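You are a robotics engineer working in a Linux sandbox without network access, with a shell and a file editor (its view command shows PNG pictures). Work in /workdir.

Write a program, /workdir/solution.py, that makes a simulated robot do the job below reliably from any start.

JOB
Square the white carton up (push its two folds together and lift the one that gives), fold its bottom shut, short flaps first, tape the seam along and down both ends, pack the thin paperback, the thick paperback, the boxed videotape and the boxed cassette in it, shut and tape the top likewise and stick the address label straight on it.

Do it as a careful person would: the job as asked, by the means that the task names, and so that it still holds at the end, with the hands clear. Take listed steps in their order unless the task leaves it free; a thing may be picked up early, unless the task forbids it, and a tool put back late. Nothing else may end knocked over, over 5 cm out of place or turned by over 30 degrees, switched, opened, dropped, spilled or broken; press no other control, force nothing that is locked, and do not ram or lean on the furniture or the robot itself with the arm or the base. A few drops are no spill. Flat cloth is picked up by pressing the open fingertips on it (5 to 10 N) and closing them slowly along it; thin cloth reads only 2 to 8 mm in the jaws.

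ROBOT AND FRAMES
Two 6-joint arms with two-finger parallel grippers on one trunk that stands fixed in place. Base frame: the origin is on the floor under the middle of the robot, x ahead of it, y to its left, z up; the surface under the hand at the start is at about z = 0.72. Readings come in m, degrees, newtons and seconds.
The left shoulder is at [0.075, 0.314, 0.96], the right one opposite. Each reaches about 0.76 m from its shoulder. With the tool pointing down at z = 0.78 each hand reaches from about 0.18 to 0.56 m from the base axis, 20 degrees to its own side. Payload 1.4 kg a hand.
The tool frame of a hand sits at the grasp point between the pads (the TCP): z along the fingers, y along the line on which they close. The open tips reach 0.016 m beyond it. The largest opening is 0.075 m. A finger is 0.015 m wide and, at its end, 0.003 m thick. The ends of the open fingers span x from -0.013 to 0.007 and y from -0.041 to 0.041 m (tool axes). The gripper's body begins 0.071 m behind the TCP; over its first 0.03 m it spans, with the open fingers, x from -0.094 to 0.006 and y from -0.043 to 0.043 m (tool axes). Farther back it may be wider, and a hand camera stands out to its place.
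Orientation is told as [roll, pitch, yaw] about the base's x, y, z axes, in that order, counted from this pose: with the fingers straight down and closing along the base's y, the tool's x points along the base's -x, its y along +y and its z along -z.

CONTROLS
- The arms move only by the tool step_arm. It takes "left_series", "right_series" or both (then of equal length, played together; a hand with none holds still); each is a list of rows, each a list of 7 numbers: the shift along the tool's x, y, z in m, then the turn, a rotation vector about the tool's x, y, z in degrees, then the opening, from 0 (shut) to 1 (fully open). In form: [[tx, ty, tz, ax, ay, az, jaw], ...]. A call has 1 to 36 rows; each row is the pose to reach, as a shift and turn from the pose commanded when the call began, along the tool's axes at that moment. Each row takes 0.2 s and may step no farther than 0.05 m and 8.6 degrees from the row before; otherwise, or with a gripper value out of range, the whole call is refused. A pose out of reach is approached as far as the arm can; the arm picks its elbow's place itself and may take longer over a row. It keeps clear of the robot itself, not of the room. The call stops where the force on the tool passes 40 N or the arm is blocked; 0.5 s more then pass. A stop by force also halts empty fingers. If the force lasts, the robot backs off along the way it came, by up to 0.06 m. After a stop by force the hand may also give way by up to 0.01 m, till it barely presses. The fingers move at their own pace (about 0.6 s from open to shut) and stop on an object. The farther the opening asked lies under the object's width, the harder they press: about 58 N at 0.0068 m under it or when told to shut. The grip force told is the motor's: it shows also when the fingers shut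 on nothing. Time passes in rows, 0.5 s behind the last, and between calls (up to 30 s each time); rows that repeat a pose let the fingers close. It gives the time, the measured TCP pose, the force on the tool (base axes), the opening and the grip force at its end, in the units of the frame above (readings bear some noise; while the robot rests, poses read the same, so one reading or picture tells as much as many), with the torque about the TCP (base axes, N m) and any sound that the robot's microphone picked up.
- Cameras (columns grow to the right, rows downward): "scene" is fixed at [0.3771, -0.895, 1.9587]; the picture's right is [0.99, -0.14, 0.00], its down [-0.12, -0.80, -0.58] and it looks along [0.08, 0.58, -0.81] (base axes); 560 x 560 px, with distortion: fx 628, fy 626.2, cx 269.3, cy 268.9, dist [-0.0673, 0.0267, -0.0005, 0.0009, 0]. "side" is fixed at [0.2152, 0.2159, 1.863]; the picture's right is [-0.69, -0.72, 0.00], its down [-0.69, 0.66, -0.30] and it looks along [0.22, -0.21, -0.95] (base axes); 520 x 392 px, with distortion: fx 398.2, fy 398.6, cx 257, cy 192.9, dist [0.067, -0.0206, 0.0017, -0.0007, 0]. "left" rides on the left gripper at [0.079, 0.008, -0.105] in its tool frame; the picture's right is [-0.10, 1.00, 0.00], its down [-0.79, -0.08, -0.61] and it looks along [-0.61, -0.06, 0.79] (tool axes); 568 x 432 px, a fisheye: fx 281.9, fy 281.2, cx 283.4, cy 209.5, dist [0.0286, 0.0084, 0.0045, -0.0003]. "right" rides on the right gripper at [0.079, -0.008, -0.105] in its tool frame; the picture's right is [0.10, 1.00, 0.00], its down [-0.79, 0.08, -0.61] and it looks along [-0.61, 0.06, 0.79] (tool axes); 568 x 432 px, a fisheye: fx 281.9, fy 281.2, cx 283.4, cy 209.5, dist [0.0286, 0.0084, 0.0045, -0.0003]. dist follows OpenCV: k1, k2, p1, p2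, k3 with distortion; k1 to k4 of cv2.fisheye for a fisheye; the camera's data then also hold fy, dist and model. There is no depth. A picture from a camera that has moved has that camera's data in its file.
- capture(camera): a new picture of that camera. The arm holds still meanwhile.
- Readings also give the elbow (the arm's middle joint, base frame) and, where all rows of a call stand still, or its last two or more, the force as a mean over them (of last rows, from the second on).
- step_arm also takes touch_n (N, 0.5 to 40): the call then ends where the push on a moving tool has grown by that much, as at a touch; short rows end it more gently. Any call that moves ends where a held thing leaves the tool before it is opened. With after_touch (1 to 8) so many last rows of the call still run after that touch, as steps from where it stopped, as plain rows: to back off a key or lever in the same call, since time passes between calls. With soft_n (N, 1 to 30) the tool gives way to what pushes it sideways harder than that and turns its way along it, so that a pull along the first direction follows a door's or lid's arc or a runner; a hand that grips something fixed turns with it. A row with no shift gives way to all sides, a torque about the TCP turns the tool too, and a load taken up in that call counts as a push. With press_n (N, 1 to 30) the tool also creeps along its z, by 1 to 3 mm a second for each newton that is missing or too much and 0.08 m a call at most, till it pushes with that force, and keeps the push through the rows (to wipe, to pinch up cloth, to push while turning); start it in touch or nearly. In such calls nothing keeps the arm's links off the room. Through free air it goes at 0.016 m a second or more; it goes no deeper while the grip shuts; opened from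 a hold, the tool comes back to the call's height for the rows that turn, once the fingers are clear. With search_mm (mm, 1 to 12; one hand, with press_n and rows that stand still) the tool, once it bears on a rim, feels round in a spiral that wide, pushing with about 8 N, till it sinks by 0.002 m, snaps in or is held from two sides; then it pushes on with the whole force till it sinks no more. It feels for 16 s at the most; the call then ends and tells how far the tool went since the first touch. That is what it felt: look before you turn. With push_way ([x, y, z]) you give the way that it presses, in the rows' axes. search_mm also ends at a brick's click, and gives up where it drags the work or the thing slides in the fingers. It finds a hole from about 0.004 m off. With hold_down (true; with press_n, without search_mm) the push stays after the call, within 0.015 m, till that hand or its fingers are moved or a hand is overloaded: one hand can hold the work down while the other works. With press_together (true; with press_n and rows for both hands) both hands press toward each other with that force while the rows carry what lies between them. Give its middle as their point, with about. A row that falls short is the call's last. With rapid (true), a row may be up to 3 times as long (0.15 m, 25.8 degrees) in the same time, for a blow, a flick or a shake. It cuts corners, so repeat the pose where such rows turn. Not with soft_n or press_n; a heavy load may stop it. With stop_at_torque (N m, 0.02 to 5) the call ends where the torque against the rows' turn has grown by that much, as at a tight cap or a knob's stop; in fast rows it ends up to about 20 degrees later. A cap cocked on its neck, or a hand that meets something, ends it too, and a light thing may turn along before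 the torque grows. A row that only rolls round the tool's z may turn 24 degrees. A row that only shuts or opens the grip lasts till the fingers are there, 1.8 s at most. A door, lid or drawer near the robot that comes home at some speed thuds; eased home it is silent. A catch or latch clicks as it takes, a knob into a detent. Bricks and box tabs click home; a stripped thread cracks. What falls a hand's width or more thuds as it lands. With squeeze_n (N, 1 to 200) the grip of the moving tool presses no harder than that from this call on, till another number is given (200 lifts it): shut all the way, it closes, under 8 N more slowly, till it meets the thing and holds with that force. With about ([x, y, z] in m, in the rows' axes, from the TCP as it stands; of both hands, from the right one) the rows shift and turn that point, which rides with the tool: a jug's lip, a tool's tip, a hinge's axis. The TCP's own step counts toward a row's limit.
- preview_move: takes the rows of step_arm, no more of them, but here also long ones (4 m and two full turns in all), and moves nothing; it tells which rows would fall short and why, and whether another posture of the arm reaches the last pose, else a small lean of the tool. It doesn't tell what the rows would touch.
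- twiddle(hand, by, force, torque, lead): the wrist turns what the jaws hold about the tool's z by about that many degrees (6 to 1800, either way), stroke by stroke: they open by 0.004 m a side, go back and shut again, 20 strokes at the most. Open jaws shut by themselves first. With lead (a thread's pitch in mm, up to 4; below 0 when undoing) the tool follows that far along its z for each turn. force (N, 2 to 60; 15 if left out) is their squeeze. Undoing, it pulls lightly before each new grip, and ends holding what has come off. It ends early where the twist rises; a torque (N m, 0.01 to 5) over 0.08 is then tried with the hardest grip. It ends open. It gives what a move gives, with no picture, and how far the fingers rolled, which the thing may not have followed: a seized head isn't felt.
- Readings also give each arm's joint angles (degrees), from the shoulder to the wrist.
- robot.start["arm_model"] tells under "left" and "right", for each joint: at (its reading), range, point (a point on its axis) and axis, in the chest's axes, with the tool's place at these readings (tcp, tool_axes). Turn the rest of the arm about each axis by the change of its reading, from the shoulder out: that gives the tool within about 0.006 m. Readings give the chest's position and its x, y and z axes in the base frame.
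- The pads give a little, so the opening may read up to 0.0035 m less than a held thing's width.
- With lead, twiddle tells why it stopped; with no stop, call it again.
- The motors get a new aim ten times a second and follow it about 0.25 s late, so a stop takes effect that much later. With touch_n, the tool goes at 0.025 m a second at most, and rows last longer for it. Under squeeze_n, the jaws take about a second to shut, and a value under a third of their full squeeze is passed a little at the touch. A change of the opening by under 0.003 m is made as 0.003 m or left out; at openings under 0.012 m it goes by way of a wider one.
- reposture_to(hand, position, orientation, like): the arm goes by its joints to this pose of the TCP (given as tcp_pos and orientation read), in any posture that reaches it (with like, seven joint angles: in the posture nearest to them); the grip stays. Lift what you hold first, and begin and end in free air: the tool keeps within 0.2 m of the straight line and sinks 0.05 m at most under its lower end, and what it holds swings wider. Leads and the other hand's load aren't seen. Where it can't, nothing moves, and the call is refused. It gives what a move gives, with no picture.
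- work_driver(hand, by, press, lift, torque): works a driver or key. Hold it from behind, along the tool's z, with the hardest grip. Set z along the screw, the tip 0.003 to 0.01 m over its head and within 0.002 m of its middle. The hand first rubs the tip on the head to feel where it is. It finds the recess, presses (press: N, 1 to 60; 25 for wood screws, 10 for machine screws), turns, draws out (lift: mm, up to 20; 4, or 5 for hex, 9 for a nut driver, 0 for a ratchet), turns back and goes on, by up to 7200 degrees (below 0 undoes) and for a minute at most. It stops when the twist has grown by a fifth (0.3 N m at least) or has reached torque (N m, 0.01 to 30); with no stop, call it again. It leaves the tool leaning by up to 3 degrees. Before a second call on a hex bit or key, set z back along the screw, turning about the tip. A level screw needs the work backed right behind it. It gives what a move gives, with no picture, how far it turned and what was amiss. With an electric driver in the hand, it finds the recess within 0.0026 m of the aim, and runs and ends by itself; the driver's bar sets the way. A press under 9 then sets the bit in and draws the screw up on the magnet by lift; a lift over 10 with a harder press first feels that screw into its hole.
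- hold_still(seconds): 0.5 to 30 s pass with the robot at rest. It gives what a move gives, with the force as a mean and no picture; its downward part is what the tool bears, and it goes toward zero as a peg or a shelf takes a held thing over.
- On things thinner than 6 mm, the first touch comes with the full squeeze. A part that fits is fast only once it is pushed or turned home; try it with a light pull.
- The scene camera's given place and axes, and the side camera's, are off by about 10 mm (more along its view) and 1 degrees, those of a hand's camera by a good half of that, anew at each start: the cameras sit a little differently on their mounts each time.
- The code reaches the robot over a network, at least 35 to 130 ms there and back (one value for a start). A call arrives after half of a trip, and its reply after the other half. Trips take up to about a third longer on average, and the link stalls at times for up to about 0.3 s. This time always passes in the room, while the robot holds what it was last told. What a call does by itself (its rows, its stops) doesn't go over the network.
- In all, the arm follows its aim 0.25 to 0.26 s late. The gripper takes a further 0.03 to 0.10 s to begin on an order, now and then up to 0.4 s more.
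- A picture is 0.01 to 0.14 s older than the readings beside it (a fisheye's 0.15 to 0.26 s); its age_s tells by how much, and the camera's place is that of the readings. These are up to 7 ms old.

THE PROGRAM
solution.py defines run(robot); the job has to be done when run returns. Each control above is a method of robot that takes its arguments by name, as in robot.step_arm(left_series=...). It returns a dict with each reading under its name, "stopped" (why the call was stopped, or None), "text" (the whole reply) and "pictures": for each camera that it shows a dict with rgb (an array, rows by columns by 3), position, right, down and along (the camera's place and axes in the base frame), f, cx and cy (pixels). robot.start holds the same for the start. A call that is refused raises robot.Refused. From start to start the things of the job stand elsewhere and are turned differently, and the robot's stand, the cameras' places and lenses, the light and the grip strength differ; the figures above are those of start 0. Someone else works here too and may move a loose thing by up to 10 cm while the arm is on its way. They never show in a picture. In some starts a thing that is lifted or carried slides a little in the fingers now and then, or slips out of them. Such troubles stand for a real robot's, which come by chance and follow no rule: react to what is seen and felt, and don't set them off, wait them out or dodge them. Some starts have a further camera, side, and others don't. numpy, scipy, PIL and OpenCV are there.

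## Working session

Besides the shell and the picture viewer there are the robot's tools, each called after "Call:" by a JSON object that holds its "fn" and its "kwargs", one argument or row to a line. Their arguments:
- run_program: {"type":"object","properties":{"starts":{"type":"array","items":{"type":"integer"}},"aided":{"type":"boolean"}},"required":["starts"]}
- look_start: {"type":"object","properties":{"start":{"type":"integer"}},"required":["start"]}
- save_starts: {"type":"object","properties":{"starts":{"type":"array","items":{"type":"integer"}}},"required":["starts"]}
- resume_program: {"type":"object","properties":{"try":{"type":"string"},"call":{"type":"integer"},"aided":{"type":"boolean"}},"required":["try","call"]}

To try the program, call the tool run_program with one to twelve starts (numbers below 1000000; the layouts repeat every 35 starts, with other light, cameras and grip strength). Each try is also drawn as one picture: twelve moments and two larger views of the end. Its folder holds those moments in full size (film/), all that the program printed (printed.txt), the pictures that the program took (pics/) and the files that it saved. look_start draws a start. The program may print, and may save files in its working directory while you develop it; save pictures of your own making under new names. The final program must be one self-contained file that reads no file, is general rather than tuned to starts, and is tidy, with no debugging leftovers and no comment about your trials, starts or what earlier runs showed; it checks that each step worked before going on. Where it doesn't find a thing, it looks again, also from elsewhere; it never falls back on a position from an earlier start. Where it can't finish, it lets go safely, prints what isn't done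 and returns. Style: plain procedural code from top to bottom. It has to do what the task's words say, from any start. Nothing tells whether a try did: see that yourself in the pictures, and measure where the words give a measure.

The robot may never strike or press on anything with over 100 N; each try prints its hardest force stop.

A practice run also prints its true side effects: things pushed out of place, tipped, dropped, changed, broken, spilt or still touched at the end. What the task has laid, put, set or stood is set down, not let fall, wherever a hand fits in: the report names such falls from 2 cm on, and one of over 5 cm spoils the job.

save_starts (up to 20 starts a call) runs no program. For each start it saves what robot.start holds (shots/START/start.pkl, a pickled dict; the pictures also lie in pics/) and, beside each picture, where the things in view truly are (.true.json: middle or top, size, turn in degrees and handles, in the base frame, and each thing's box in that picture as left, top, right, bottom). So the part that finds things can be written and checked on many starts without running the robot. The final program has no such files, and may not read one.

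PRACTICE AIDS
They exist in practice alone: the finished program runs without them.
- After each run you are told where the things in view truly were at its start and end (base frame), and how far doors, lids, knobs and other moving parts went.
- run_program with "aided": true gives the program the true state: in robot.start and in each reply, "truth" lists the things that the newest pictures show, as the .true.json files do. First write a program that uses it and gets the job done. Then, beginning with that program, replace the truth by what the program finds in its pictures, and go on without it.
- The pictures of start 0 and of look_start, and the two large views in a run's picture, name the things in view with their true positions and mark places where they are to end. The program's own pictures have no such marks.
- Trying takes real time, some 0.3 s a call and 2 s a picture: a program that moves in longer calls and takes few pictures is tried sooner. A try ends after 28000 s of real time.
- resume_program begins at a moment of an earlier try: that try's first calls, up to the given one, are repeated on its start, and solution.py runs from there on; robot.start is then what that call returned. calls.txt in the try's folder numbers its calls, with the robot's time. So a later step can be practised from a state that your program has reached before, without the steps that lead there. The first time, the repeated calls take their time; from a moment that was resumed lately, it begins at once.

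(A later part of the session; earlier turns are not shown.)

Call:
{"fn": "run_program", "kwargs": {
  "starts": [16,17,18,19,20,21,22,23,24,25,26,27],
  "aided": true
}}

```text
start 16: the program ran to its end; ended at 1429 s after 984 calls; force stops 5, the hardest at 57 N; side effects: none; picture: runs/100_start16/film.png
truly, at the start (base frame, m): white carton middle [0.395, 0.081, 0.722], turned -79.0 degrees; thin paperback middle [0.384, 0.371, 0.782], turned -17.0 degrees; white carton inside top [0.339, 0.07, 0.798], turned -79.0 degrees; thick paperback middle [0.438, 0.355, 0.783], turned -17.0 degrees; boxed videotape middle [0.495, 0.338, 0.78], turned -17.0 degrees; boxed cassette middle [0.545, 0.323, 0.763], turned -17.0 degrees; address label middle [0.439, -0.511, 0.803], turned -81.0 degrees; white carton back bottom flap middle [0.324, -0.086, 0.731], turned to 0.0 degrees (shut 90.0, open 0.0); white carton right bottom flap middle [0.334, -0.119, 0.724], turned to -0.0 degrees (shut 90.0, open 0.0); white carton front bottom flap middle [0.295, 0.062, 0.722], turned to 0.0 degrees (shut 90.0, open 0.0); white carton left bottom flap middle [0.293, 0.097, 0.728], turned to 0.0 degrees (shut 90.0, open 0.0); white carton back wall middle [0.423, -0.066, 0.731], turned to 178.0 degrees (shut 90.0, open 0.0); white carton right wall middle [0.43, -0.101, 0.724], turned to 2.0 degrees (shut 90.0, open 0.0); white carton left wall middle [0.388, 0.115, 0.728], turned to 2.0 degrees (shut 90.0, open 0.0); white carton back top flap middle [0.523, -0.047, 0.731], turned to 0.0 degrees (shut 90.0, open 0.0); white carton right top flap middle [0.526, -0.082, 0.724], turned to -0.0 degrees (shut 90.0, open 0.0)
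truly, at the end (base frame, m): white carton middle [0.499, -0.035, 0.785], turned -95.0 degrees; address label middle [0.4, -0.028, 0.85], turned -4.0 degrees; white carton right top flap middle [0.417, -0.102, 0.844], turned to 89.9 degrees (shut 90.0, open 0.0); white carton back top flap middle [0.384, -0.026, 0.848], turned to 90.2 degrees (shut 90.0, open 0.0); white carton right wall middle [0.413, -0.14, 0.785], turned to 89.8 degrees (shut 90.0, open 0.0); white carton left top flap middle [0.429, 0.045, 0.844], turned to 89.8 degrees (shut 90.0, open 0.0); white carton left wall middle [0.432, 0.083, 0.785], turned to 89.8 degrees (shut 90.0, open 0.0); white carton front top flap middle [0.461, -0.032, 0.848], turned to 90.1 degrees (shut 90.0, open 0.0); white carton back wall middle [0.346, -0.023, 0.785], turned to 90.2 degrees (shut 90.0, open 0.0); order rack middle [0.465, 0.347, 0.735], turned -17.0 degrees; blue tape gun middle [0.487, -0.359, 0.757], turned 10.0 degrees; taping board middle [0.493, -0.434, 0.724], turned -81.0 degrees; label feeder middle [0.465, -0.507, 0.765], turned -81.0 degrees
truly, parts that move: white carton back bottom flap turns from 90 (shut) to 0 (open) degrees: 0 at the start, -12.6 to 90.3 on the way, 90 at the end; white carton right bottom flap turns from 90 (shut) to 0 (open) degrees: -0 at the start, -1 to 115.1 on the way, 89.7 at the end; white carton front bottom flap turns from 90 (shut) to 0 (open) degrees: 0 at the start, -2.1 to 90.3 on the way, 90 at the end; white carton left bottom flap turns from 90 (shut) to 0 (open) degrees: 0 at the start, -2 to 107.7 on the way, 89.7 at the end; white carton back wall turns from 90 (shut) to 0 (open) degrees: 178 at the start, 45 to 178 on the way, 90.2 at the end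; white carton right wall turns from 90 (shut) to 0 (open) degrees: 2 at the start, 2 to 135 on the way, 89.8 at the end; white carton left wall turns from 90 (shut) to 0 (open) degrees: 2 at the start, 2 to 108.6 on the way, 89.8 at the end; white carton back top flap turns from 90 (shut) to 0 (open) degrees: 0 at the start, -2.2 to 90.3 on the way, 90.2 at the end
The carton is packed, taped and labelled.

start 17: the program ran to its end; ended at 1063 s after 767 calls; force stops 0; side effects: none; picture: runs/100_start17/film.png
truly, at the start (base frame, m): white carton middle [0.416, 0.14, 0.722], turned -89.0 degrees; thin paperback middle [0.492, 0.366, 0.782], turned 132.0 degrees; white carton inside top [0.359, 0.138, 0.798], turned -89.0 degrees; thick paperback middle [0.454, 0.407, 0.783], turned 132.0 degrees; boxed videotape middle [0.414, 0.451, 0.78], turned 132.0 degrees; boxed cassette middle [0.378, 0.49, 0.763], turned 132.0 degrees; address label middle [0.365, -0.434, 0.803], turned -88.0 degrees; label feeder middle [0.391, -0.434, 0.765], turned -88.0 degrees; blue tape gun middle [0.425, -0.291, 0.757], turned 4.0 degrees; taping board middle [0.428, -0.365, 0.724], turned -88.0 degrees; order rack middle [0.435, 0.428, 0.735], turned 132.0 degrees; white carton right bottom flap middle [0.323, -0.048, 0.724], turned to -0.0 degrees (shut 90.0, open 0.0); white carton right wall middle [0.42, -0.046, 0.724], turned to 2.0 degrees (shut 90.0, open 0.0); white carton back bottom flap middle [0.318, -0.012, 0.731], turned to 0.0 degrees (shut 90.0, open 0.0)
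truly, at the end (base frame, m): white carton middle [0.492, -0.064, 0.785], turned -95.0 degrees; address label middle [0.39, -0.06, 0.85], turned -6.0 degrees; white carton right top flap middle [0.408, -0.131, 0.844], turned to 89.9 degrees (shut 90.0, open 0.0); white carton back top flap middle [0.377, -0.054, 0.848], turned to 90.2 degrees (shut 90.0, open 0.0); white carton right wall middle [0.405, -0.169, 0.785], turned to 89.4 degrees (shut 90.0, open 0.0); white carton front top flap middle [0.454, -0.06, 0.848], turned to 90.1 degrees (shut 90.0, open 0.0); white carton back wall middle [0.339, -0.051, 0.785], turned to 90.6 degrees (shut 90.0, open 0.0); white carton left top flap middle [0.423, 0.016, 0.844], turned to 89.9 degrees (shut 90.0, open 0.0); white carton left wall middle [0.426, 0.054, 0.785], turned to 89.4 degrees (shut 90.0, open 0.0); blue tape gun middle [0.424, -0.289, 0.757], turned 3.0 degrees; label feeder middle [0.391, -0.434, 0.765], turned -88.0 degrees; taping board middle [0.429, -0.365, 0.724], turned -88.0 degrees; order rack middle [0.438, 0.426, 0.735], turned 132.0 degrees
truly, parts that move: white carton right bottom flap turns from 90 (shut) to 0 (open) degrees: -0 at the start, -0 to 119.9 on the way, 89.7 at the end; white carton right wall turns from 90 (shut) to 0 (open) degrees: 2 at the start, 2 to 135.1 on the way, 89.4 at the end; white carton back bottom flap turns from 90 (shut) to 0 (open) degrees: 0 at the start, -14.5 to 90.3 on the way, 90 at the end; white carton front bottom flap turns from 90 (shut) to 0 (open) degrees: 0 at the start, -4.4 to 90.3 on the way, 90.1 at the end; white carton left bottom flap turns from 90 (shut) to 0 (open) degrees: 0 at the start, -1.4 to 106.4 on the way, 89.7 at the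 end; white carton left wall turns from 90 (shut) to 0 (open) degrees: 2 at the start, 2 to 135.1 on the way, 89.4 at the end; white carton back wall turns from 90 (shut) to 0 (open) degrees: 178 at the start, 45 to 178 on the way, 90.6 at the end; white carton left top flap turns from 90 (shut) to 0 (open) degrees: 0 at the start, 0 to 94.1 on the way, 89.9 at the end
The carton is packed, taped and labelled.

start 18: the program ran to its end; ended at 1182 s after 839 calls; force stops 0; side effects: none; picture: runs/100_start18/film.png
truly, at the start (base frame, m): white carton middle [0.482, 0.01, 0.722], turned -106.0 degrees; thin paperback middle [0.668, 0.27, 0.782], turned -173.0 degrees; white carton inside top [0.428, 0.026, 0.798], turned -106.0 degrees; thick paperback middle [0.613, 0.264, 0.783], turned -173.0 degrees; boxed videotape middle [0.554, 0.256, 0.78], turned -173.0 degrees; boxed cassette middle [0.501, 0.25, 0.763], turned -173.0 degrees; address label middle [0.459, -0.506, 0.803], turned -89.0 degrees; white carton back bottom flap middle [0.343, -0.105, 0.731], turned to 0.0 degrees (shut 90.0, open 0.0); white carton right bottom flap middle [0.337, -0.14, 0.724], turned to -0.0 degrees (shut 90.0, open 0.0); white carton front bottom flap middle [0.385, 0.039, 0.722], turned to 0.0 degrees (shut 90.0, open 0.0); white carton back wall middle [0.44, -0.134, 0.731], turned to 178.0 degrees (shut 90.0, open 0.0); white carton left bottom flap middle [0.399, 0.071, 0.728], turned to 0.0 degrees (shut 90.0, open 0.0); white carton left wall middle [0.492, 0.044, 0.728], turned to 2.0 degrees (shut 90.0, open 0.0); white carton back top flap middle [0.537, -0.162, 0.731], turned to 0.0 degrees (shut 90.0, open 0.0); white carton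 front top flap middle [0.58, -0.018, 0.722], turned to 0.0 degrees (shut 90.0, open 0.0); white carton left top flap middle [0.586, 0.016, 0.728], turned to 0.0 degrees (shut 90.0, open 0.0)
truly, at the end (base frame, m): white carton middle [0.517, -0.032, 0.785], turned -96.0 degrees; address label middle [0.424, -0.017, 0.85], turned -5.0 degrees; white carton right top flap middle [0.432, -0.098, 0.844], turned to 89.8 degrees (shut 90.0, open 0.0); white carton back top flap middle [0.402, -0.021, 0.848], turned to 90.2 degrees (shut 90.0, open 0.0); white carton right wall middle [0.428, -0.136, 0.785], turned to 89.7 degrees (shut 90.0, open 0.0); white carton left top flap middle [0.448, 0.049, 0.844], turned to 89.8 degrees (shut 90.0, open 0.0); white carton left wall middle [0.452, 0.087, 0.785], turned to 89.7 degrees (shut 90.0, open 0.0); white carton back wall middle [0.364, -0.016, 0.785], turned to 90.3 degrees (shut 90.0, open 0.0); white carton front top flap middle [0.479, -0.028, 0.848], turned to 90.1 degrees (shut 90.0, open 0.0); blue tape gun middle [0.516, -0.364, 0.757], turned 3.0 degrees; order rack middle [0.586, 0.26, 0.735], turned -173.0 degrees; taping board middle [0.523, -0.437, 0.724], turned -89.0 degrees; label feeder middle [0.485, -0.505, 0.765], turned -89.0 degrees
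truly, parts that move: white carton back bottom flap turns from 90 (shut) to 0 (open) degrees: 0 at the start, -16 to 90.3 on the way, 90 at the end; white carton right bottom flap turns from 90 (shut) to 0 (open) degrees: -0 at the start, -0 to 119.9 on the way, 89.7 at the end; white carton front bottom flap turns from 90 (shut) to 0 (open) degrees: 0 at the start, -1.5 to 90.3 on the way, 90.1 at the end; white carton back wall turns from 90 (shut) to 0 (open) degrees: 178 at the start, 45 to 178 on the way, 90.3 at the end; white carton left bottom flap turns from 90 (shut) to 0 (open) degrees: 0 at the start, 0 to 108.4 on the way, 89.7 at the end; white carton left wall turns from 90 (shut) to 0 (open) degrees: 2 at the start, 2 to 135.1 on the way, 89.7 at the end; white carton back top flap turns from 90 (shut) to 0 (open) degrees: 0 at the start, -1.4 to 90.3 on the way, 90.2 at the end; white carton front top flap turns from 90 (shut) to 0 (open) degrees: 0 at the start, -15.7 to 90.3 on the way, 90.1 at the end
The carton is packed, taped and labelled.

start 19: the program ran to its end; ended at 1108 s after 758 calls; force stops 0; side effects: none; picture: runs/100_start19/film.png
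truly, at the start (base frame, m): white carton middle [0.444, -0.055, 0.722], turned -90.0 degrees; thin paperback middle [0.361, 0.287, 0.782], turned 1.0 degrees; white carton inside top [0.387, -0.055, 0.798], turned -90.0 degrees; thick paperback middle [0.417, 0.287, 0.783], turned 1.0 degrees; boxed videotape middle [0.477, 0.288, 0.78], turned 1.0 degrees; boxed cassette middle [0.53, 0.289, 0.763], turned 1.0 degrees; address label middle [0.395, -0.548, 0.803], turned -90.0 degrees; white carton back bottom flap middle [0.343, -0.205, 0.731], turned to 0.0 degrees (shut 90.0, open 0.0); white carton front bottom flap middle [0.343, -0.055, 0.722], turned to 0.0 degrees (shut 90.0, open 0.0); white carton left bottom flap middle [0.347, -0.02, 0.728], turned to 0.0 degrees (shut 90.0, open 0.0); white carton back wall middle [0.444, -0.205, 0.731], turned to 178.0 degrees (shut 90.0, open 0.0); white carton left wall middle [0.444, -0.02, 0.728], turned to 2.0 degrees (shut 90.0, open 0.0); order rack middle [0.445, 0.288, 0.735], turned 1.0 degrees; white carton back top flap middle [0.546, -0.205, 0.731], turned to 0.0 degrees (shut 90.0, open 0.0); white carton front top flap middle [0.546, -0.055, 0.722], turned to 0.0 degrees (shut 90.0, open 0.0); white carton left top flap middle [0.542, -0.02, 0.728], turned to 0.0 degrees (shut 90.0, open 0.0)
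truly, at the end (base frame, m): white carton middle [0.49, -0.022, 0.785], turned -94.0 degrees; address label middle [0.393, -0.018, 0.85], turned -4.0 degrees; white carton right top flap middle [0.409, -0.091, 0.844], turned to 89.8 degrees (shut 90.0, open 0.0); white carton left top flap middle [0.418, 0.056, 0.844], turned to 89.8 degrees (shut 90.0, open 0.0); white carton back top flap middle [0.375, -0.015, 0.848], turned to 90.1 degrees (shut 90.0, open 0.0); white carton right wall middle [0.406, -0.129, 0.785], turned to 89.9 degrees (shut 90.0, open 0.0); white carton left wall middle [0.42, 0.094, 0.785], turned to 89.9 degrees (shut 90.0, open 0.0); white carton front top flap middle [0.452, -0.02, 0.848], turned to 90.1 degrees (shut 90.0, open 0.0); white carton back wall middle [0.337, -0.013, 0.785], turned to 90.1 degrees (shut 90.0, open 0.0); order rack middle [0.445, 0.288, 0.735], turned 1.0 degrees; blue tape gun middle [0.451, -0.406, 0.757], turned 1.0 degrees; taping board middle [0.46, -0.48, 0.724], turned -90.0 degrees; label feeder middle [0.421, -0.548, 0.765], turned -90.0 degrees
truly, parts that move: white carton back bottom flap turns from 90 (shut) to 0 (open) degrees: 0 at the start, -11.7 to 90.3 on the way, 90 at the end; white carton front bottom flap turns from 90 (shut) to 0 (open) degrees: 0 at the start, -1.5 to 90.3 on the way, 90.1 at the end; white carton left bottom flap turns from 90 (shut) to 0 (open) degrees: 0 at the start, -1.7 to 107.9 on the way, 89.7 at the end; white carton back wall turns from 90 (shut) to 0 (open) degrees: 178 at the start, 45 to 178 on the way, 90.1 at the end; white carton left wall turns from 90 (shut) to 0 (open) degrees: 2 at the start, 2 to 135.1 on the way, 89.9 at the end; white carton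 back top flap turns from 90 (shut) to 0 (open) degrees: 0 at the start, -1 to 90.3 on the way, 90.1 at the end; white carton front top flap turns from 90 (shut) to 0 (open) degrees: 0 at the start, -11.5 to 90.3 on the way, 90.1 at the end; white carton left top flap turns from 90 (shut) to 0 (open) degrees: 0 at the start, 0 to 94.1 on the way, 89.8 at the end
The carton is packed, taped and labelled.

start 20: the program ran to its end; ended at 1179 s after 803 calls; force stops 0; side effects: none; picture: runs/100_start20/film.png
truly, at the start (base frame, m): white carton middle [0.475, 0.025, 0.722], turned -98.0 degrees; thin paperback middle [0.543, 0.394, 0.782], turned -131.0 degrees; white carton inside top [0.419, 0.033, 0.798], turned -98.0 degrees; thick paperback middle [0.506, 0.352, 0.783], turned -131.0 degrees; boxed videotape middle [0.467, 0.307, 0.78], turned -131.0 degrees; boxed cassette middle [0.432, 0.267, 0.763], turned -131.0 degrees; address label middle [0.409, -0.456, 0.803], turned -90.0 degrees; white carton back bottom flap middle [0.354, -0.11, 0.731], turned to 0.0 degrees (shut 90.0, open 0.0); white carton right bottom flap middle [0.353, -0.145, 0.724], turned to -0.0 degrees (shut 90.0, open 0.0); white carton front bottom flap middle [0.375, 0.039, 0.722], turned to 0.0 degrees (shut 90.0, open 0.0); white carton back wall middle [0.454, -0.124, 0.731], turned to 178.0 degrees (shut 90.0, open 0.0); white carton left bottom flap middle [0.384, 0.073, 0.728], turned to 0.0 degrees (shut 90.0, open 0.0); white carton left wall middle [0.48, 0.059, 0.728], turned to 2.0 degrees (shut 90.0, open 0.0); white carton back top flap middle [0.554, -0.138, 0.731], turned to 0.0 degrees (shut 90.0, open 0.0); order rack middle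 [0.488, 0.331, 0.735], turned -131.0 degrees; blue tape gun middle [0.472, -0.313, 0.757], turned 2.0 degrees
truly, at the end (base frame, m): white carton middle [0.496, -0.023, 0.785], turned -93.0 degrees; address label middle [0.398, -0.017, 0.85], turned -3.0 degrees; white carton right top flap middle [0.416, -0.093, 0.844], turned to 89.9 degrees (shut 90.0, open 0.0); white carton back top flap middle [0.381, -0.017, 0.848], turned to 90.2 degrees (shut 90.0, open 0.0); white carton left top flap middle [0.424, 0.054, 0.844], turned to 89.9 degrees (shut 90.0, open 0.0); white carton right wall middle [0.414, -0.131, 0.785], turned to 89.8 degrees (shut 90.0, open 0.0); white carton left wall middle [0.426, 0.093, 0.785], turned to 89.8 degrees (shut 90.0, open 0.0); white carton front top flap middle [0.458, -0.021, 0.848], turned to 90.1 degrees (shut 90.0, open 0.0); white carton back wall middle [0.343, -0.015, 0.785], turned to 90.2 degrees (shut 90.0, open 0.0); blue tape gun middle [0.465, -0.315, 0.757], turned 2.0 degrees; order rack middle [0.488, 0.331, 0.735], turned -131.0 degrees; label feeder middle [0.435, -0.455, 0.765], turned -90.0 degrees; taping board middle [0.474, -0.387, 0.724], turned -90.0 degrees
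truly, parts that move: white carton back bottom flap turns from 90 (shut) to 0 (open) degrees: 0 at the start, -23.2 to 90.3 on the way, 90 at the end; white carton right bottom flap turns from 90 (shut) to 0 (open) degrees: -0 at the start, -0.2 to 121.5 on the way, 89.7 at the end; white carton front bottom flap turns from 90 (shut) to 0 (open) degrees: 0 at the start, -3.1 to 90.3 on the way, 90 at the end; white carton back wall turns from 90 (shut) to 0 (open) degrees: 178 at the start, 45 to 178 on the way, 90.2 at the end; white carton left bottom flap turns from 90 (shut) to 0 (open) degrees: 0 at the start, 0 to 106.5 on the way, 89.7 at the end; white carton left wall turns from 90 (shut) to 0 (open) degrees: 2 at the start, 2 to 135.1 on the way, 89.8 at the end; white carton back top flap turns from 90 (shut) to 0 (open) degrees: 0 at the start, -2 to 90.3 on the way, 90.2 at the end; white carton right wall turns from 90 (shut) to 0 (open) degrees: 2 at the start, 2 to 135.1 on the way, 89.8 at the end
The carton is packed, taped and labelled.

start 21: the program ran to its end; ended at 1073 s after 734 calls; force stops 0; side effects: none; picture: runs/100_start21/film.png
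truly, at the start (base frame, m): white carton middle [0.485, 0.121, 0.722], turned -118.0 degrees; thin paperback middle [0.35, 0.413, 0.782], turned 18.0 degrees; white carton inside top [0.434, 0.148, 0.798], turned -118.0 degrees; thick paperback middle [0.403, 0.43, 0.783], turned 18.0 degrees; boxed videotape middle [0.46, 0.449, 0.78], turned 18.0 degrees; boxed cassette middle [0.51, 0.465, 0.763], turned 18.0 degrees; address label middle [0.426, -0.405, 0.803], turned -85.0 degrees; label feeder middle [0.452, -0.403, 0.765], turned -85.0 degrees; blue tape gun middle [0.477, -0.259, 0.757], turned 7.0 degrees; taping board middle [0.485, -0.332, 0.724], turned -85.0 degrees; white carton right top flap middle [0.484, -0.088, 0.724], turned to -0.0 degrees (shut 90.0, open 0.0); white carton right wall middle [0.398, -0.042, 0.724], turned to 2.0 degrees (shut 90.0, open 0.0); white carton back top flap middle [0.504, -0.059, 0.731], turned to 0.0 degrees (shut 90.0, open 0.0); white carton back wall middle [0.415, -0.011, 0.731], turned to 178.0 degrees (shut 90.0, open 0.0); white carton right bottom flap middle [0.312, 0.003, 0.724], turned to -0.0 degrees (shut 90.0, open 0.0); white carton back bottom flap middle [0.325, 0.036, 0.731], turned to 0.0 degrees (shut 90.0, open 0.0)
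truly, at the end (base frame, m): white carton middle [0.484, -0.029, 0.785], turned -95.0 degrees; address label middle [0.389, -0.02, 0.85], turned -4.0 degrees; white carton right top flap middle [0.402, -0.097, 0.844], turned to 89.9 degrees (shut 90.0, open 0.0); white carton left top flap middle [0.413, 0.05, 0.844], turned to 89.8 degrees (shut 90.0, open 0.0); white carton back top flap middle [0.369, -0.021, 0.848], turned to 90.2 degrees (shut 90.0, open 0.0); white carton right wall middle [0.398, -0.135, 0.785], turned to 89.8 degrees (shut 90.0, open 0.0); white carton left wall middle [0.416, 0.088, 0.785], turned to 89.8 degrees (shut 90.0, open 0.0); white carton front top flap middle [0.446, -0.026, 0.848], turned to 90.1 degrees (shut 90.0, open 0.0); white carton back wall middle [0.331, -0.018, 0.785], turned to 90.2 degrees (shut 90.0, open 0.0); blue tape gun middle [0.475, -0.258, 0.757], turned 7.0 degrees; label feeder middle [0.452, -0.403, 0.765], turned -85.0 degrees; taping board middle [0.485, -0.332, 0.724], turned -85.0 degrees; order rack middle [0.43, 0.439, 0.735], turned 18.0 degrees
truly, parts that move: white carton right top flap turns from 90 (shut) to 0 (open) degrees: -0 at the start, -8 to 94.1 on the way, 89.9 at the end; white carton right wall turns from 90 (shut) to 0 (open) degrees: 2 at the start, 2 to 135.1 on the way, 89.8 at the end; white carton back top flap turns from 90 (shut) to 0 (open) degrees: 0 at the start, -0.8 to 90.3 on the way, 90.2 at the end; white carton back wall turns from 90 (shut) to 0 (open) degrees: 178 at the start, 45 to 178 on the way, 90.2 at the end; white carton right bottom flap turns from 90 (shut) to 0 (open) degrees: -0 at the start, -0 to 120.5 on the way, 89.7 at the end; white carton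 back bottom flap turns from 90 (shut) to 0 (open) degrees: 0 at the start, -10.3 to 90.3 on the way, 90 at the end; white carton front bottom flap turns from 90 (shut) to 0 (open) degrees: 0 at the start, -5.3 to 90.3 on the way, 90 at the end; white carton left bottom flap turns from 90 (shut) to 0 (open) degrees: 0 at the start, -0.1 to 106.9 on the way, 89.7 at the end
The carton is packed, taped and labelled.

start 22: the program ran to its end; ended at 445 s after 341 calls; force stops 15, the hardest at 61 N; side effects: none; picture: runs/100_start22/film.png
truly, at the start (base frame, m): thin paperback middle [0.527, 0.223, 0.782], turned 98.0 degrees; white carton inside top [0.451, 0.062, 0.798], turned -88.0 degrees; thick paperback middle [0.52, 0.278, 0.783], turned 98.0 degrees; boxed videotape middle [0.512, 0.337, 0.78], turned 98.0 degrees; boxed cassette middle [0.505, 0.39, 0.763], turned 98.0 degrees; address label middle [0.405, -0.451, 0.803], turned -88.0 degrees; white carton back bottom flap middle [0.412, -0.09, 0.731], turned to 0.0 degrees (shut 90.0, open 0.0); white carton front bottom flap middle [0.407, 0.06, 0.722], turned to 0.0 degrees (shut 90.0, open 0.0); white carton left bottom flap middle [0.409, 0.096, 0.728], turned to 0.0 degrees (shut 90.0, open 0.0); white carton back wall middle [0.513, -0.086, 0.731], turned to 178.0 degrees (shut 90.0, open 0.0); white carton left wall middle [0.507, 0.099, 0.728], turned to 2.0 degrees (shut 90.0, open 0.0); blue tape gun middle [0.465, -0.307, 0.757], turned 4.0 degrees; order rack middle [0.516, 0.306, 0.735], turned 98.0 degrees; white carton back top flap middle [0.614, -0.082, 0.731], turned to 0.0 degrees (shut 90.0, open 0.0)
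truly, at the end (base frame, m): white carton middle [0.352, -0.001, 0.722], turned -89.0 degrees; thin paperback middle [0.527, 0.223, 0.782], turned 98.0 degrees; white carton inside top [0.295, -0.002, 0.798], turned -89.0 degrees; thick paperback middle [0.52, 0.278, 0.783], turned 98.0 degrees; boxed videotape middle [0.512, 0.337, 0.78], turned 98.0 degrees; boxed cassette middle [0.505, 0.39, 0.763], turned 98.0 degrees; address label middle [0.405, -0.451, 0.803], turned -88.0 degrees; white carton back bottom flap middle [0.252, -0.134, 0.797], turned to 0.0 degrees (shut 90.0, open 0.0); white carton back wall middle [0.353, -0.133, 0.797], turned to 151.5 degrees (shut 90.0, open 0.0); white carton right bottom flap middle [0.256, -0.179, 0.758], turned to 0.2 degrees (shut 90.0, open 0.0); white carton right wall middle [0.353, -0.178, 0.758], turned to 28.5 degrees (shut 90.0, open 0.0); white carton back top flap middle [0.454, -0.132, 0.797], turned to 0.0 degrees (shut 90.0, open 0.0); white carton right top flap middle [0.451, -0.177, 0.758], turned to -0.0 degrees (shut 90.0, open 0.0); white carton left bottom flap middle [0.254, 0.043, 0.761], turned to -0.1 degrees (shut 90.0, open 0.0); white carton left wall middle [0.351, 0.044, 0.761], turned to 28.5 degrees (shut 90.0, open 0.0); white carton left top flap middle [0.449, 0.045, 0.761], turned to 0.0 degrees (shut 90.0, open 0.0)
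truly, parts that move: white carton back bottom flap turns from 90 (shut) to 0 (open) degrees: 0 at the start, 0 to 0 on the way, 0 at the end; white carton front bottom flap turns from 90 (shut) to 0 (open) degrees: 0 at the start, 0 to 0.3 on the way, 0.3 at the end; white carton left bottom flap turns from 90 (shut) to 0 (open) degrees: 0 at the start, -0.1 to 0 on the way, -0.1 at the end; white carton back wall turns from 90 (shut) to 0 (open) degrees: 178 at the start, 91.8 to 178 on the way, 151.5 at the end; white carton left wall turns from 90 (shut) to 0 (open) degrees: 2 at the start, 2 to 88.2 on the way, 28.5 at the end; white carton back top flap turns from 90 (shut) to 0 (open) degrees: 0 at the start, 0 to 0 on the way, 0 at the end; white carton right bottom flap turns from 90 (shut) to 0 (open) degrees: -0 at the start, -0 to 0.3 on the way, 0.2 at the end; white carton right wall turns from 90 (shut) to 0 (open) degrees: 2 at the start, 2 to 88.2 on the way, 28.5 at the end
Stopped: the carton is not squared up. Not done: square the carton up, stand the carton bottom up, crease the near bottom flap, fold the short bottom flaps, fold the long bottom flaps, tape the bottom, lay the carton down, stand the carton on its bottom, pack the thin paperback, pack the thick paperback, pack the boxed videotape, pack the boxed cassette, crease the near top flap, fold the short top flaps, fold the long top flaps, tape the top, put the tape gun back, stick the label on.

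start 23: the program ran to its end; ended at 1101 s after 780 calls; force stops 0; side effects: none; picture: runs/100_start23/film.png
truly, at the start (base frame, m): white carton middle [0.486, -0.019, 0.722], turned -65.0 degrees; thin paperback middle [0.586, 0.195, 0.782], turned 116.0 degrees; white carton inside top [0.434, -0.043, 0.798], turned -65.0 degrees; thick paperback middle [0.561, 0.245, 0.783], turned 116.0 degrees; boxed videotape middle [0.534, 0.298, 0.78], turned 116.0 degrees; boxed cassette middle [0.511, 0.346, 0.763], turned 116.0 degrees; address label middle [0.388, -0.53, 0.803], turned -91.0 degrees; white carton left bottom flap middle [0.383, -0.029, 0.728], turned to 0.0 degrees (shut 90.0, open 0.0); white carton front bottom flap middle [0.394, -0.062, 0.722], turned to 0.0 degrees (shut 90.0, open 0.0); white carton back bottom flap middle [0.457, -0.198, 0.731], turned to 0.0 degrees (shut 90.0, open 0.0); white carton left wall middle [0.471, 0.013, 0.728], turned to 2.0 degrees (shut 90.0, open 0.0); white carton back wall middle [0.549, -0.155, 0.731], turned to 178.0 degrees (shut 90.0, open 0.0); white carton right wall middle [0.564, -0.187, 0.724], turned to 2.0 degrees (shut 90.0, open 0.0); white carton left top flap middle [0.559, 0.054, 0.728], turned to 0.0 degrees (shut 90.0, open 0.0); white carton front top flap middle [0.578, 0.023, 0.722], turned to 0.0 degrees (shut 90.0, open 0.0); blue tape gun middle [0.455, -0.389, 0.757], turned 1.0 degrees
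truly, at the end (base frame, m): white carton middle [0.493, -0.028, 0.785], turned -95.0 degrees; address label middle [0.396, -0.022, 0.85], turned -8.0 degrees; white carton right top flap middle [0.41, -0.095, 0.844], turned to 89.8 degrees (shut 90.0, open 0.0); white carton right wall middle [0.406, -0.133, 0.785], turned to 89.8 degrees (shut 90.0, open 0.0); white carton left top flap middle [0.423, 0.052, 0.844], turned to 89.8 degrees (shut 90.0, open 0.0); white carton back top flap middle [0.378, -0.018, 0.848], turned to 90.2 degrees (shut 90.0, open 0.0); white carton left wall middle [0.427, 0.09, 0.785], turned to 89.8 degrees (shut 90.0, open 0.0); white carton front top flap middle [0.455, -0.025, 0.848], turned to 90.1 degrees (shut 90.0, open 0.0); white carton back wall middle [0.34, -0.014, 0.785], turned to 90.2 degrees (shut 90.0, open 0.0); blue tape gun middle [0.453, -0.389, 0.757], turned 1.0 degrees; order rack middle [0.549, 0.27, 0.735], turned 116.0 degrees; taping board middle [0.455, -0.463, 0.724], turned -91.0 degrees; label feeder middle [0.414, -0.53, 0.765], turned -91.0 degrees
truly, parts that move: white carton left bottom flap turns from 90 (shut) to 0 (open) degrees: 0 at the start, 0 to 108 on the way, 89.7 at the end; white carton front bottom flap turns from 90 (shut) to 0 (open) degrees: 0 at the start, -2.9 to 90.3 on the way, 90.1 at the end; white carton back bottom flap turns from 90 (shut) to 0 (open) degrees: 0 at the start, -31 to 90.3 on the way, 90 at the end; white carton left wall turns from 90 (shut) to 0 (open) degrees: 2 at the start, 2 to 135.1 on the way, 89.8 at the end; white carton back wall turns from 90 (shut) to 0 (open) degrees: 178 at the start, 45 to 178 on the way, 90.2 at the end; white carton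 right wall turns from 90 (shut) to 0 (open) degrees: 2 at the start, 2 to 135.1 on the way, 89.8 at the end; white carton left top flap turns from 90 (shut) to 0 (open) degrees: 0 at the start, 0 to 94 on the way, 89.8 at the end; white carton front top flap turns from 90 (shut) to 0 (open) degrees: 0 at the start, -14.1 to 90.3 on the way, 90.1 at the end
The carton is packed, taped and labelled.

start 24: the program ran to its end; ended at 1683 s after 1044 calls; force stops 3, the hardest at 47 N; side effects: none; picture: runs/100_start24/film.png
truly, at the start (base frame, m): white carton middle [0.515, 0.162, 0.722], turned -71.0 degrees; thin paperback middle [0.615, 0.389, 0.782], turned 113.0 degrees; white carton inside top [0.46, 0.143, 0.798], turned -71.0 degrees; thick paperback middle [0.593, 0.44, 0.783], turned 113.0 degrees; boxed videotape middle [0.57, 0.495, 0.78], turned 113.0 degrees; boxed cassette middle [0.549, 0.543, 0.763], turned 113.0 degrees; address label middle [0.455, -0.408, 0.803], turned -88.0 degrees; white carton back bottom flap middle [0.466, -0.013, 0.731], turned to 0.0 degrees (shut 90.0, open 0.0); white carton front bottom flap middle [0.418, 0.129, 0.722], turned to 0.0 degrees (shut 90.0, open 0.0); white carton left bottom flap middle [0.411, 0.164, 0.728], turned to 0.0 degrees (shut 90.0, open 0.0); white carton right bottom flap middle [0.481, -0.045, 0.724], turned to -0.0 degrees (shut 90.0, open 0.0); white carton back wall middle [0.562, 0.019, 0.731], turned to 178.0 degrees (shut 90.0, open 0.0); white carton left wall middle [0.503, 0.195, 0.728], turned to 2.0 degrees (shut 90.0, open 0.0); white carton right wall middle [0.573, -0.014, 0.724], turned to 2.0 degrees (shut 90.0, open 0.0); blue tape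 gun middle [0.514, -0.264, 0.757], turned 4.0 degrees
truly, at the end (base frame, m): white carton middle [0.508, -0.043, 0.785], turned -94.0 degrees; address label middle [0.412, -0.039, 0.85], turned -4.0 degrees; white carton right top flap middle [0.427, -0.113, 0.844], turned to 89.9 degrees (shut 90.0, open 0.0); white carton back top flap middle [0.393, -0.037, 0.848], turned to 90.2 degrees (shut 90.0, open 0.0); white carton right wall middle [0.424, -0.151, 0.785], turned to 89.5 degrees (shut 90.0, open 0.0); white carton left top flap middle [0.436, 0.034, 0.844], turned to 89.9 degrees (shut 90.0, open 0.0); white carton back wall middle [0.355, -0.035, 0.785], turned to 90.5 degrees (shut 90.0, open 0.0); white carton front top flap middle [0.47, -0.041, 0.848], turned to 90.1 degrees (shut 90.0, open 0.0); white carton left wall middle [0.438, 0.072, 0.785], turned to 89.5 degrees (shut 90.0, open 0.0); blue tape gun middle [0.514, -0.258, 0.757], turned 5.0 degrees; label feeder middle [0.481, -0.407, 0.765], turned -88.0 degrees; taping board middle [0.518, -0.338, 0.724], turned -88.0 degrees
truly, parts that move: white carton back bottom flap turns from 90 (shut) to 0 (open) degrees: 0 at the start, -16.3 to 90.3 on the way, 90 at the end; white carton front bottom flap turns from 90 (shut) to 0 (open) degrees: 0 at the start, -5.3 to 90.3 on the way, 90 at the end; white carton left bottom flap turns from 90 (shut) to 0 (open) degrees: 0 at the start, -0.1 to 106.2 on the way, 89.7 at the end; white carton right bottom flap turns from 90 (shut) to 0 (open) degrees: -0 at the start, -0.1 to 120.8 on the way, 89.7 at the end; white carton back wall turns from 90 (shut) to 0 (open) degrees: 178 at the start, 45 to 178 on the way, 90.5 at the end;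 white carton left wall turns from 90 (shut) to 0 (open) degrees: 2 at the start, 2 to 135 on the way, 89.5 at the end; white carton right wall turns from 90 (shut) to 0 (open) degrees: 2 at the start, 2 to 135 on the way, 89.5 at the end; white carton left top flap turns from 90 (shut) to 0 (open) degrees: 0 at the start, 0 to 94.1 on the way, 89.9 at the end
The carton is packed, taped and labelled.

start 25: the program ran to its end; ended at 345 s after 226 calls; force stops 5, the hardest at 53 N; side effects: none; picture: runs/100_start25/film.png
truly, at the start (base frame, m): white carton middle [0.39, -0.027, 0.722], turned -93.0 degrees; thin paperback middle [0.417, 0.339, 0.782], turned -60.0 degrees; white carton inside top [0.333, -0.025, 0.798], turned -93.0 degrees; thick paperback middle [0.445, 0.29, 0.783], turned -60.0 degrees; boxed videotape middle [0.475, 0.239, 0.78], turned -60.0 degrees; boxed cassette middle [0.501, 0.193, 0.763], turned -60.0 degrees; address label middle [0.354, -0.523, 0.803], turned -84.0 degrees; white carton back bottom flap middle [0.281, -0.172, 0.731], turned to 0.0 degrees (shut 90.0, open 0.0); white carton back wall middle [0.383, -0.177, 0.731], turned to 178.0 degrees (shut 90.0, open 0.0); white carton front bottom flap middle [0.289, -0.022, 0.722], turned to 0.0 degrees (shut 90.0, open 0.0); white carton left bottom flap middle [0.294, 0.012, 0.728], turned to 0.0 degrees (shut 90.0, open 0.0); white carton left wall middle [0.392, 0.008, 0.728], turned to 2.0 degrees (shut 90.0, open 0.0); white carton back top flap middle [0.484, -0.182, 0.731], turned to 0.0 degrees (shut 90.0, open 0.0); white carton front top flap middle [0.491, -0.032, 0.722], turned to 0.0 degrees (shut 90.0, open 0.0); white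 carton left top flap middle [0.489, 0.003, 0.728], turned to 0.0 degrees (shut 90.0, open 0.0); blue tape gun middle [0.404, -0.376, 0.757], turned 8.0 degrees
truly, at the end (base frame, m): white carton middle [0.466, -0.061, 0.722], turned -74.0 degrees; thin paperback middle [0.417, 0.339, 0.782], turned -63.0 degrees; white carton inside top [0.411, -0.077, 0.798], turned -74.0 degrees; thick paperback middle [0.445, 0.29, 0.783], turned -63.0 degrees; boxed videotape middle [0.475, 0.239, 0.78], turned -63.0 degrees; boxed cassette middle [0.511, 0.199, 0.763], turned -70.0 degrees; address label middle [0.354, -0.524, 0.803], turned -84.0 degrees; white carton back bottom flap middle [0.4, -0.201, 0.819], turned to 0.0 degrees (shut 90.0, open 0.0); white carton right bottom flap middle [0.418, -0.251, 0.769], turned to 0.0 degrees (shut 90.0, open 0.0); white carton back wall middle [0.498, -0.174, 0.819], turned to 141.3 degrees (shut 90.0, open 0.0); white carton left bottom flap middle [0.358, -0.037, 0.772], turned to 0.0 degrees (shut 90.0, open 0.0); white carton front bottom flap middle [0.369, -0.089, 0.722], turned to 0.1 degrees (shut 90.0, open 0.0); blue tape gun middle [0.403, -0.376, 0.757], turned 7.0 degrees; order rack middle [0.459, 0.266, 0.735], turned -60.0 degrees; white carton left wall middle [0.452, -0.011, 0.772], turned to 38.7 degrees (shut 90.0, open 0.0); white carton back top flap middle [0.595, -0.146, 0.819], turned to 0.0 degrees (shut 90.0, open 0.0)
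truly, parts that move: white carton back bottom flap turns from 90 (shut) to 0 (open) degrees: 0 at the start, 0 to 0 on the way, 0 at the end; white carton back wall turns from 90 (shut) to 0 (open) degrees: 178 at the start, 91.8 to 178 on the way, 141.3 at the end; white carton front bottom flap turns from 90 (shut) to 0 (open) degrees: 0 at the start, 0 to 0.2 on the way, 0.1 at the end; white carton left bottom flap turns from 90 (shut) to 0 (open) degrees: 0 at the start, 0 to 0 on the way, 0 at the end; white carton left wall turns from 90 (shut) to 0 (open) degrees: 2 at the start, 2 to 88.2 on the way, 38.7 at the end; white carton back top flap turns from 90 (shut) to 0 (open) degrees: 0 at the start, 0 to 0 on the way, 0 at the end; white carton front top flap turns from 90 (shut) to 0 (open) degrees: 0 at the start, 0 to 0.2 on the way, 0.2 at the end; white carton left top flap turns from 90 (shut) to 0 (open) degrees: 0 at the start, 0 to 0 on the way, 0 at the end
Stopped: the carton is not squared up. Not done: square the carton up, stand the carton bottom up, crease the near bottom flap, fold the short bottom flaps, fold the long bottom flaps, tape the bottom, lay the carton down, stand the carton on its bottom, pack the thin paperback, pack the thick paperback, pack the boxed videotape, pack the boxed cassette, crease the near top flap, fold the short top flaps, fold the long top flaps, tape the top, put the tape gun back, stick the label on.

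start 26: the program ran to its end; ended at 1076 s after 768 calls; force stops 0; side effects: none; picture: runs/100_start26/film.png
truly, at the start (base frame, m): white carton middle [0.455, 0.063, 0.722], turned -75.0 degrees; thin paperback middle [0.329, 0.349, 0.782], turned -15.0 degrees; white carton inside top [0.4, 0.049, 0.798], turned -75.0 degrees; thick paperback middle [0.383, 0.335, 0.783], turned -15.0 degrees; boxed videotape middle [0.44, 0.319, 0.78], turned -15.0 degrees; boxed cassette middle [0.491, 0.305, 0.763], turned -15.0 degrees; address label middle [0.394, -0.455, 0.803], turned -89.0 degrees; order rack middle [0.41, 0.327, 0.735], turned -15.0 degrees; white carton front bottom flap middle [0.357, 0.037, 0.722], turned to 0.0 degrees (shut 90.0, open 0.0); white carton back bottom flap middle [0.396, -0.108, 0.731], turned to 0.0 degrees (shut 90.0, open 0.0); white carton left bottom flap middle [0.352, 0.072, 0.728], turned to 0.0 degrees (shut 90.0, open 0.0); white carton left wall middle [0.446, 0.097, 0.728], turned to 2.0 degrees (shut 90.0, open 0.0); white carton back wall middle [0.494, -0.081, 0.731], turned to 178.0 degrees (shut 90.0, open 0.0); white carton left top flap middle [0.54, 0.123, 0.728], turned to 0.0 degrees (shut 90.0, open 0.0); white carton front top flap middle [0.553, 0.09, 0.722], turned to 0.0 degrees (shut 90.0, open 0.0); blue tape gun middle [0.455, -0.312, 0.757], turned 3.0 degrees
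truly, at the end (base frame, m): white carton middle [0.483, -0.037, 0.785], turned -93.0 degrees; address label middle [0.386, -0.032, 0.85], turned -2.0 degrees; white carton right top flap middle [0.403, -0.107, 0.844], turned to 89.8 degrees (shut 90.0, open 0.0); white carton back top flap middle [0.368, -0.032, 0.848], turned to 90.1 degrees (shut 90.0, open 0.0); white carton right wall middle [0.401, -0.145, 0.785], turned to 89.9 degrees (shut 90.0, open 0.0); white carton left top flap middle [0.41, 0.04, 0.844], turned to 89.8 degrees (shut 90.0, open 0.0); white carton front top flap middle [0.445, -0.035, 0.848], turned to 90.1 degrees (shut 90.0, open 0.0); white carton left wall middle [0.412, 0.078, 0.785], turned to 89.9 degrees (shut 90.0, open 0.0); white carton back wall middle [0.33, -0.03, 0.785], turned to 90.1 degrees (shut 90.0, open 0.0); blue tape gun middle [0.453, -0.313, 0.757], turned 2.0 degrees; order rack middle [0.41, 0.327, 0.735], turned -15.0 degrees; label feeder middle [0.42, -0.455, 0.765], turned -89.0 degrees; taping board middle [0.458, -0.386, 0.724], turned -89.0 degrees
truly, parts that move: white carton front bottom flap turns from 90 (shut) to 0 (open) degrees: 0 at the start, -1.4 to 90.3 on the way, 90.1 at the end; white carton back bottom flap turns from 90 (shut) to 0 (open) degrees: 0 at the start, -17.8 to 90.3 on the way, 90 at the end; white carton left bottom flap turns from 90 (shut) to 0 (open) degrees: 0 at the start, -1.3 to 106.5 on the way, 89.7 at the end; white carton left wall turns from 90 (shut) to 0 (open) degrees: 2 at the start, 2 to 135.1 on the way, 89.9 at the end; white carton back wall turns from 90 (shut) to 0 (open) degrees: 178 at the start, 45 to 178 on the way, 90.1 at the end; white carton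 left top flap turns from 90 (shut) to 0 (open) degrees: 0 at the start, 0 to 94.1 on the way, 89.8 at the end; white carton front top flap turns from 90 (shut) to 0 (open) degrees: 0 at the start, -15.8 to 90.3 on the way, 90.1 at the end; white carton right bottom flap turns from 90 (shut) to 0 (open) degrees: -0 at the start, -0 to 115.9 on the way, 89.7 at the end
The carton is packed, taped and labelled.

start 27: the program ran to its end; ended at 1033 s after 753 calls; force stops 0; side effects: none; picture: runs/100_start27/film.png
truly, at the start (base frame, m): thin paperback middle [0.417, 0.274, 0.782], turned 88.0 degrees; white carton inside top [0.389, 0.062, 0.798], turned -84.0 degrees; thick paperback middle [0.418, 0.33, 0.783], turned 88.0 degrees; boxed videotape middle [0.42, 0.39, 0.78], turned 88.0 degrees; boxed cassette middle [0.422, 0.443, 0.763], turned 88.0 degrees; address label middle [0.485, -0.428, 0.803], turned -80.0 degrees; white carton back bottom flap middle [0.36, -0.091, 0.731], turned to 0.0 degrees (shut 90.0, open 0.0); white carton front bottom flap middle [0.345, 0.058, 0.722], turned to 0.0 degrees (shut 90.0, open 0.0); white carton left bottom flap middle [0.346, 0.093, 0.728], turned to 0.0 degrees (shut 90.0, open 0.0); white carton back wall middle [0.461, -0.081, 0.731], turned to 178.0 degrees (shut 90.0, open 0.0); white carton left wall middle [0.443, 0.103, 0.728], turned to 2.0 degrees (shut 90.0, open 0.0); order rack middle [0.419, 0.358, 0.735], turned 88.0 degrees; white carton back top flap middle [0.562, -0.072, 0.731], turned to 0.0 degrees (shut 90.0, open 0.0); white carton front top flap middle [0.547, 0.078, 0.722], turned to 0.0 degrees (shut 90.0, open 0.0); white carton left top flap middle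 [0.54, 0.112, 0.728], turned to 0.0 degrees (shut 90.0, open 0.0); blue tape gun middle [0.523, -0.277, 0.757], turned 12.0 degrees
truly, at the end (base frame, m): white carton middle [0.517, -0.029, 0.785], turned -98.0 degrees; address label middle [0.422, -0.017, 0.85], turned -8.0 degrees; white carton right top flap middle [0.431, -0.092, 0.844], turned to 89.9 degrees (shut 90.0, open 0.0); white carton left top flap middle [0.451, 0.054, 0.844], turned to 89.9 degrees (shut 90.0, open 0.0); white carton right wall middle [0.425, -0.13, 0.785], turned to 89.9 degrees (shut 90.0, open 0.0); white carton back top flap middle [0.402, -0.014, 0.848], turned to 90.2 degrees (shut 90.0, open 0.0); white carton left wall middle [0.456, 0.092, 0.785], turned to 89.9 degrees (shut 90.0, open 0.0); white carton front top flap middle [0.479, -0.024, 0.848], turned to 90.1 degrees (shut 90.0, open 0.0); white carton back wall middle [0.365, -0.009, 0.785], turned to 90.1 degrees (shut 90.0, open 0.0); order rack middle [0.419, 0.358, 0.735], turned 88.0 degrees; blue tape gun middle [0.519, -0.283, 0.757], turned 10.0 degrees; label feeder middle [0.511, -0.423, 0.765], turned -80.0 degrees; taping board middle [0.538, -0.35, 0.724], turned -80.0 degrees
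truly, parts that move: white carton back bottom flap turns from 90 (shut) to 0 (open) degrees: 0 at the start, -18.8 to 90.3 on the way, 90 at the end; white carton front bottom flap turns from 90 (shut) to 0 (open) degrees: 0 at the start, -2.5 to 90.3 on the way, 90 at the end; white carton left bottom flap turns from 90 (shut) to 0 (open) degrees: 0 at the start, 0 to 109 on the way, 89.7 at the end; white carton back wall turns from 90 (shut) to 0 (open) degrees: 178 at the start, 45 to 178 on the way, 90.1 at the end; white carton left wall turns from 90 (shut) to 0 (open) degrees: 2 at the start, 2 to 135.1 on the way, 89.9 at the end; white carton back top flap turns from 90 (shut) to 0 (open) degrees: 0 at the start, -0.1 to 90.3 on the way, 90.2 at the end; white carton front top flap turns from 90 (shut) to 0 (open) degrees: 0 at the start, -7 to 90.3 on the way, 90.1 at the end; white carton left top flap turns from 90 (shut) to 0 (open) degrees: 0 at the start, -0.5 to 94.1 on the way, 89.9 at the end
The carton is packed, taped and labelled.
```

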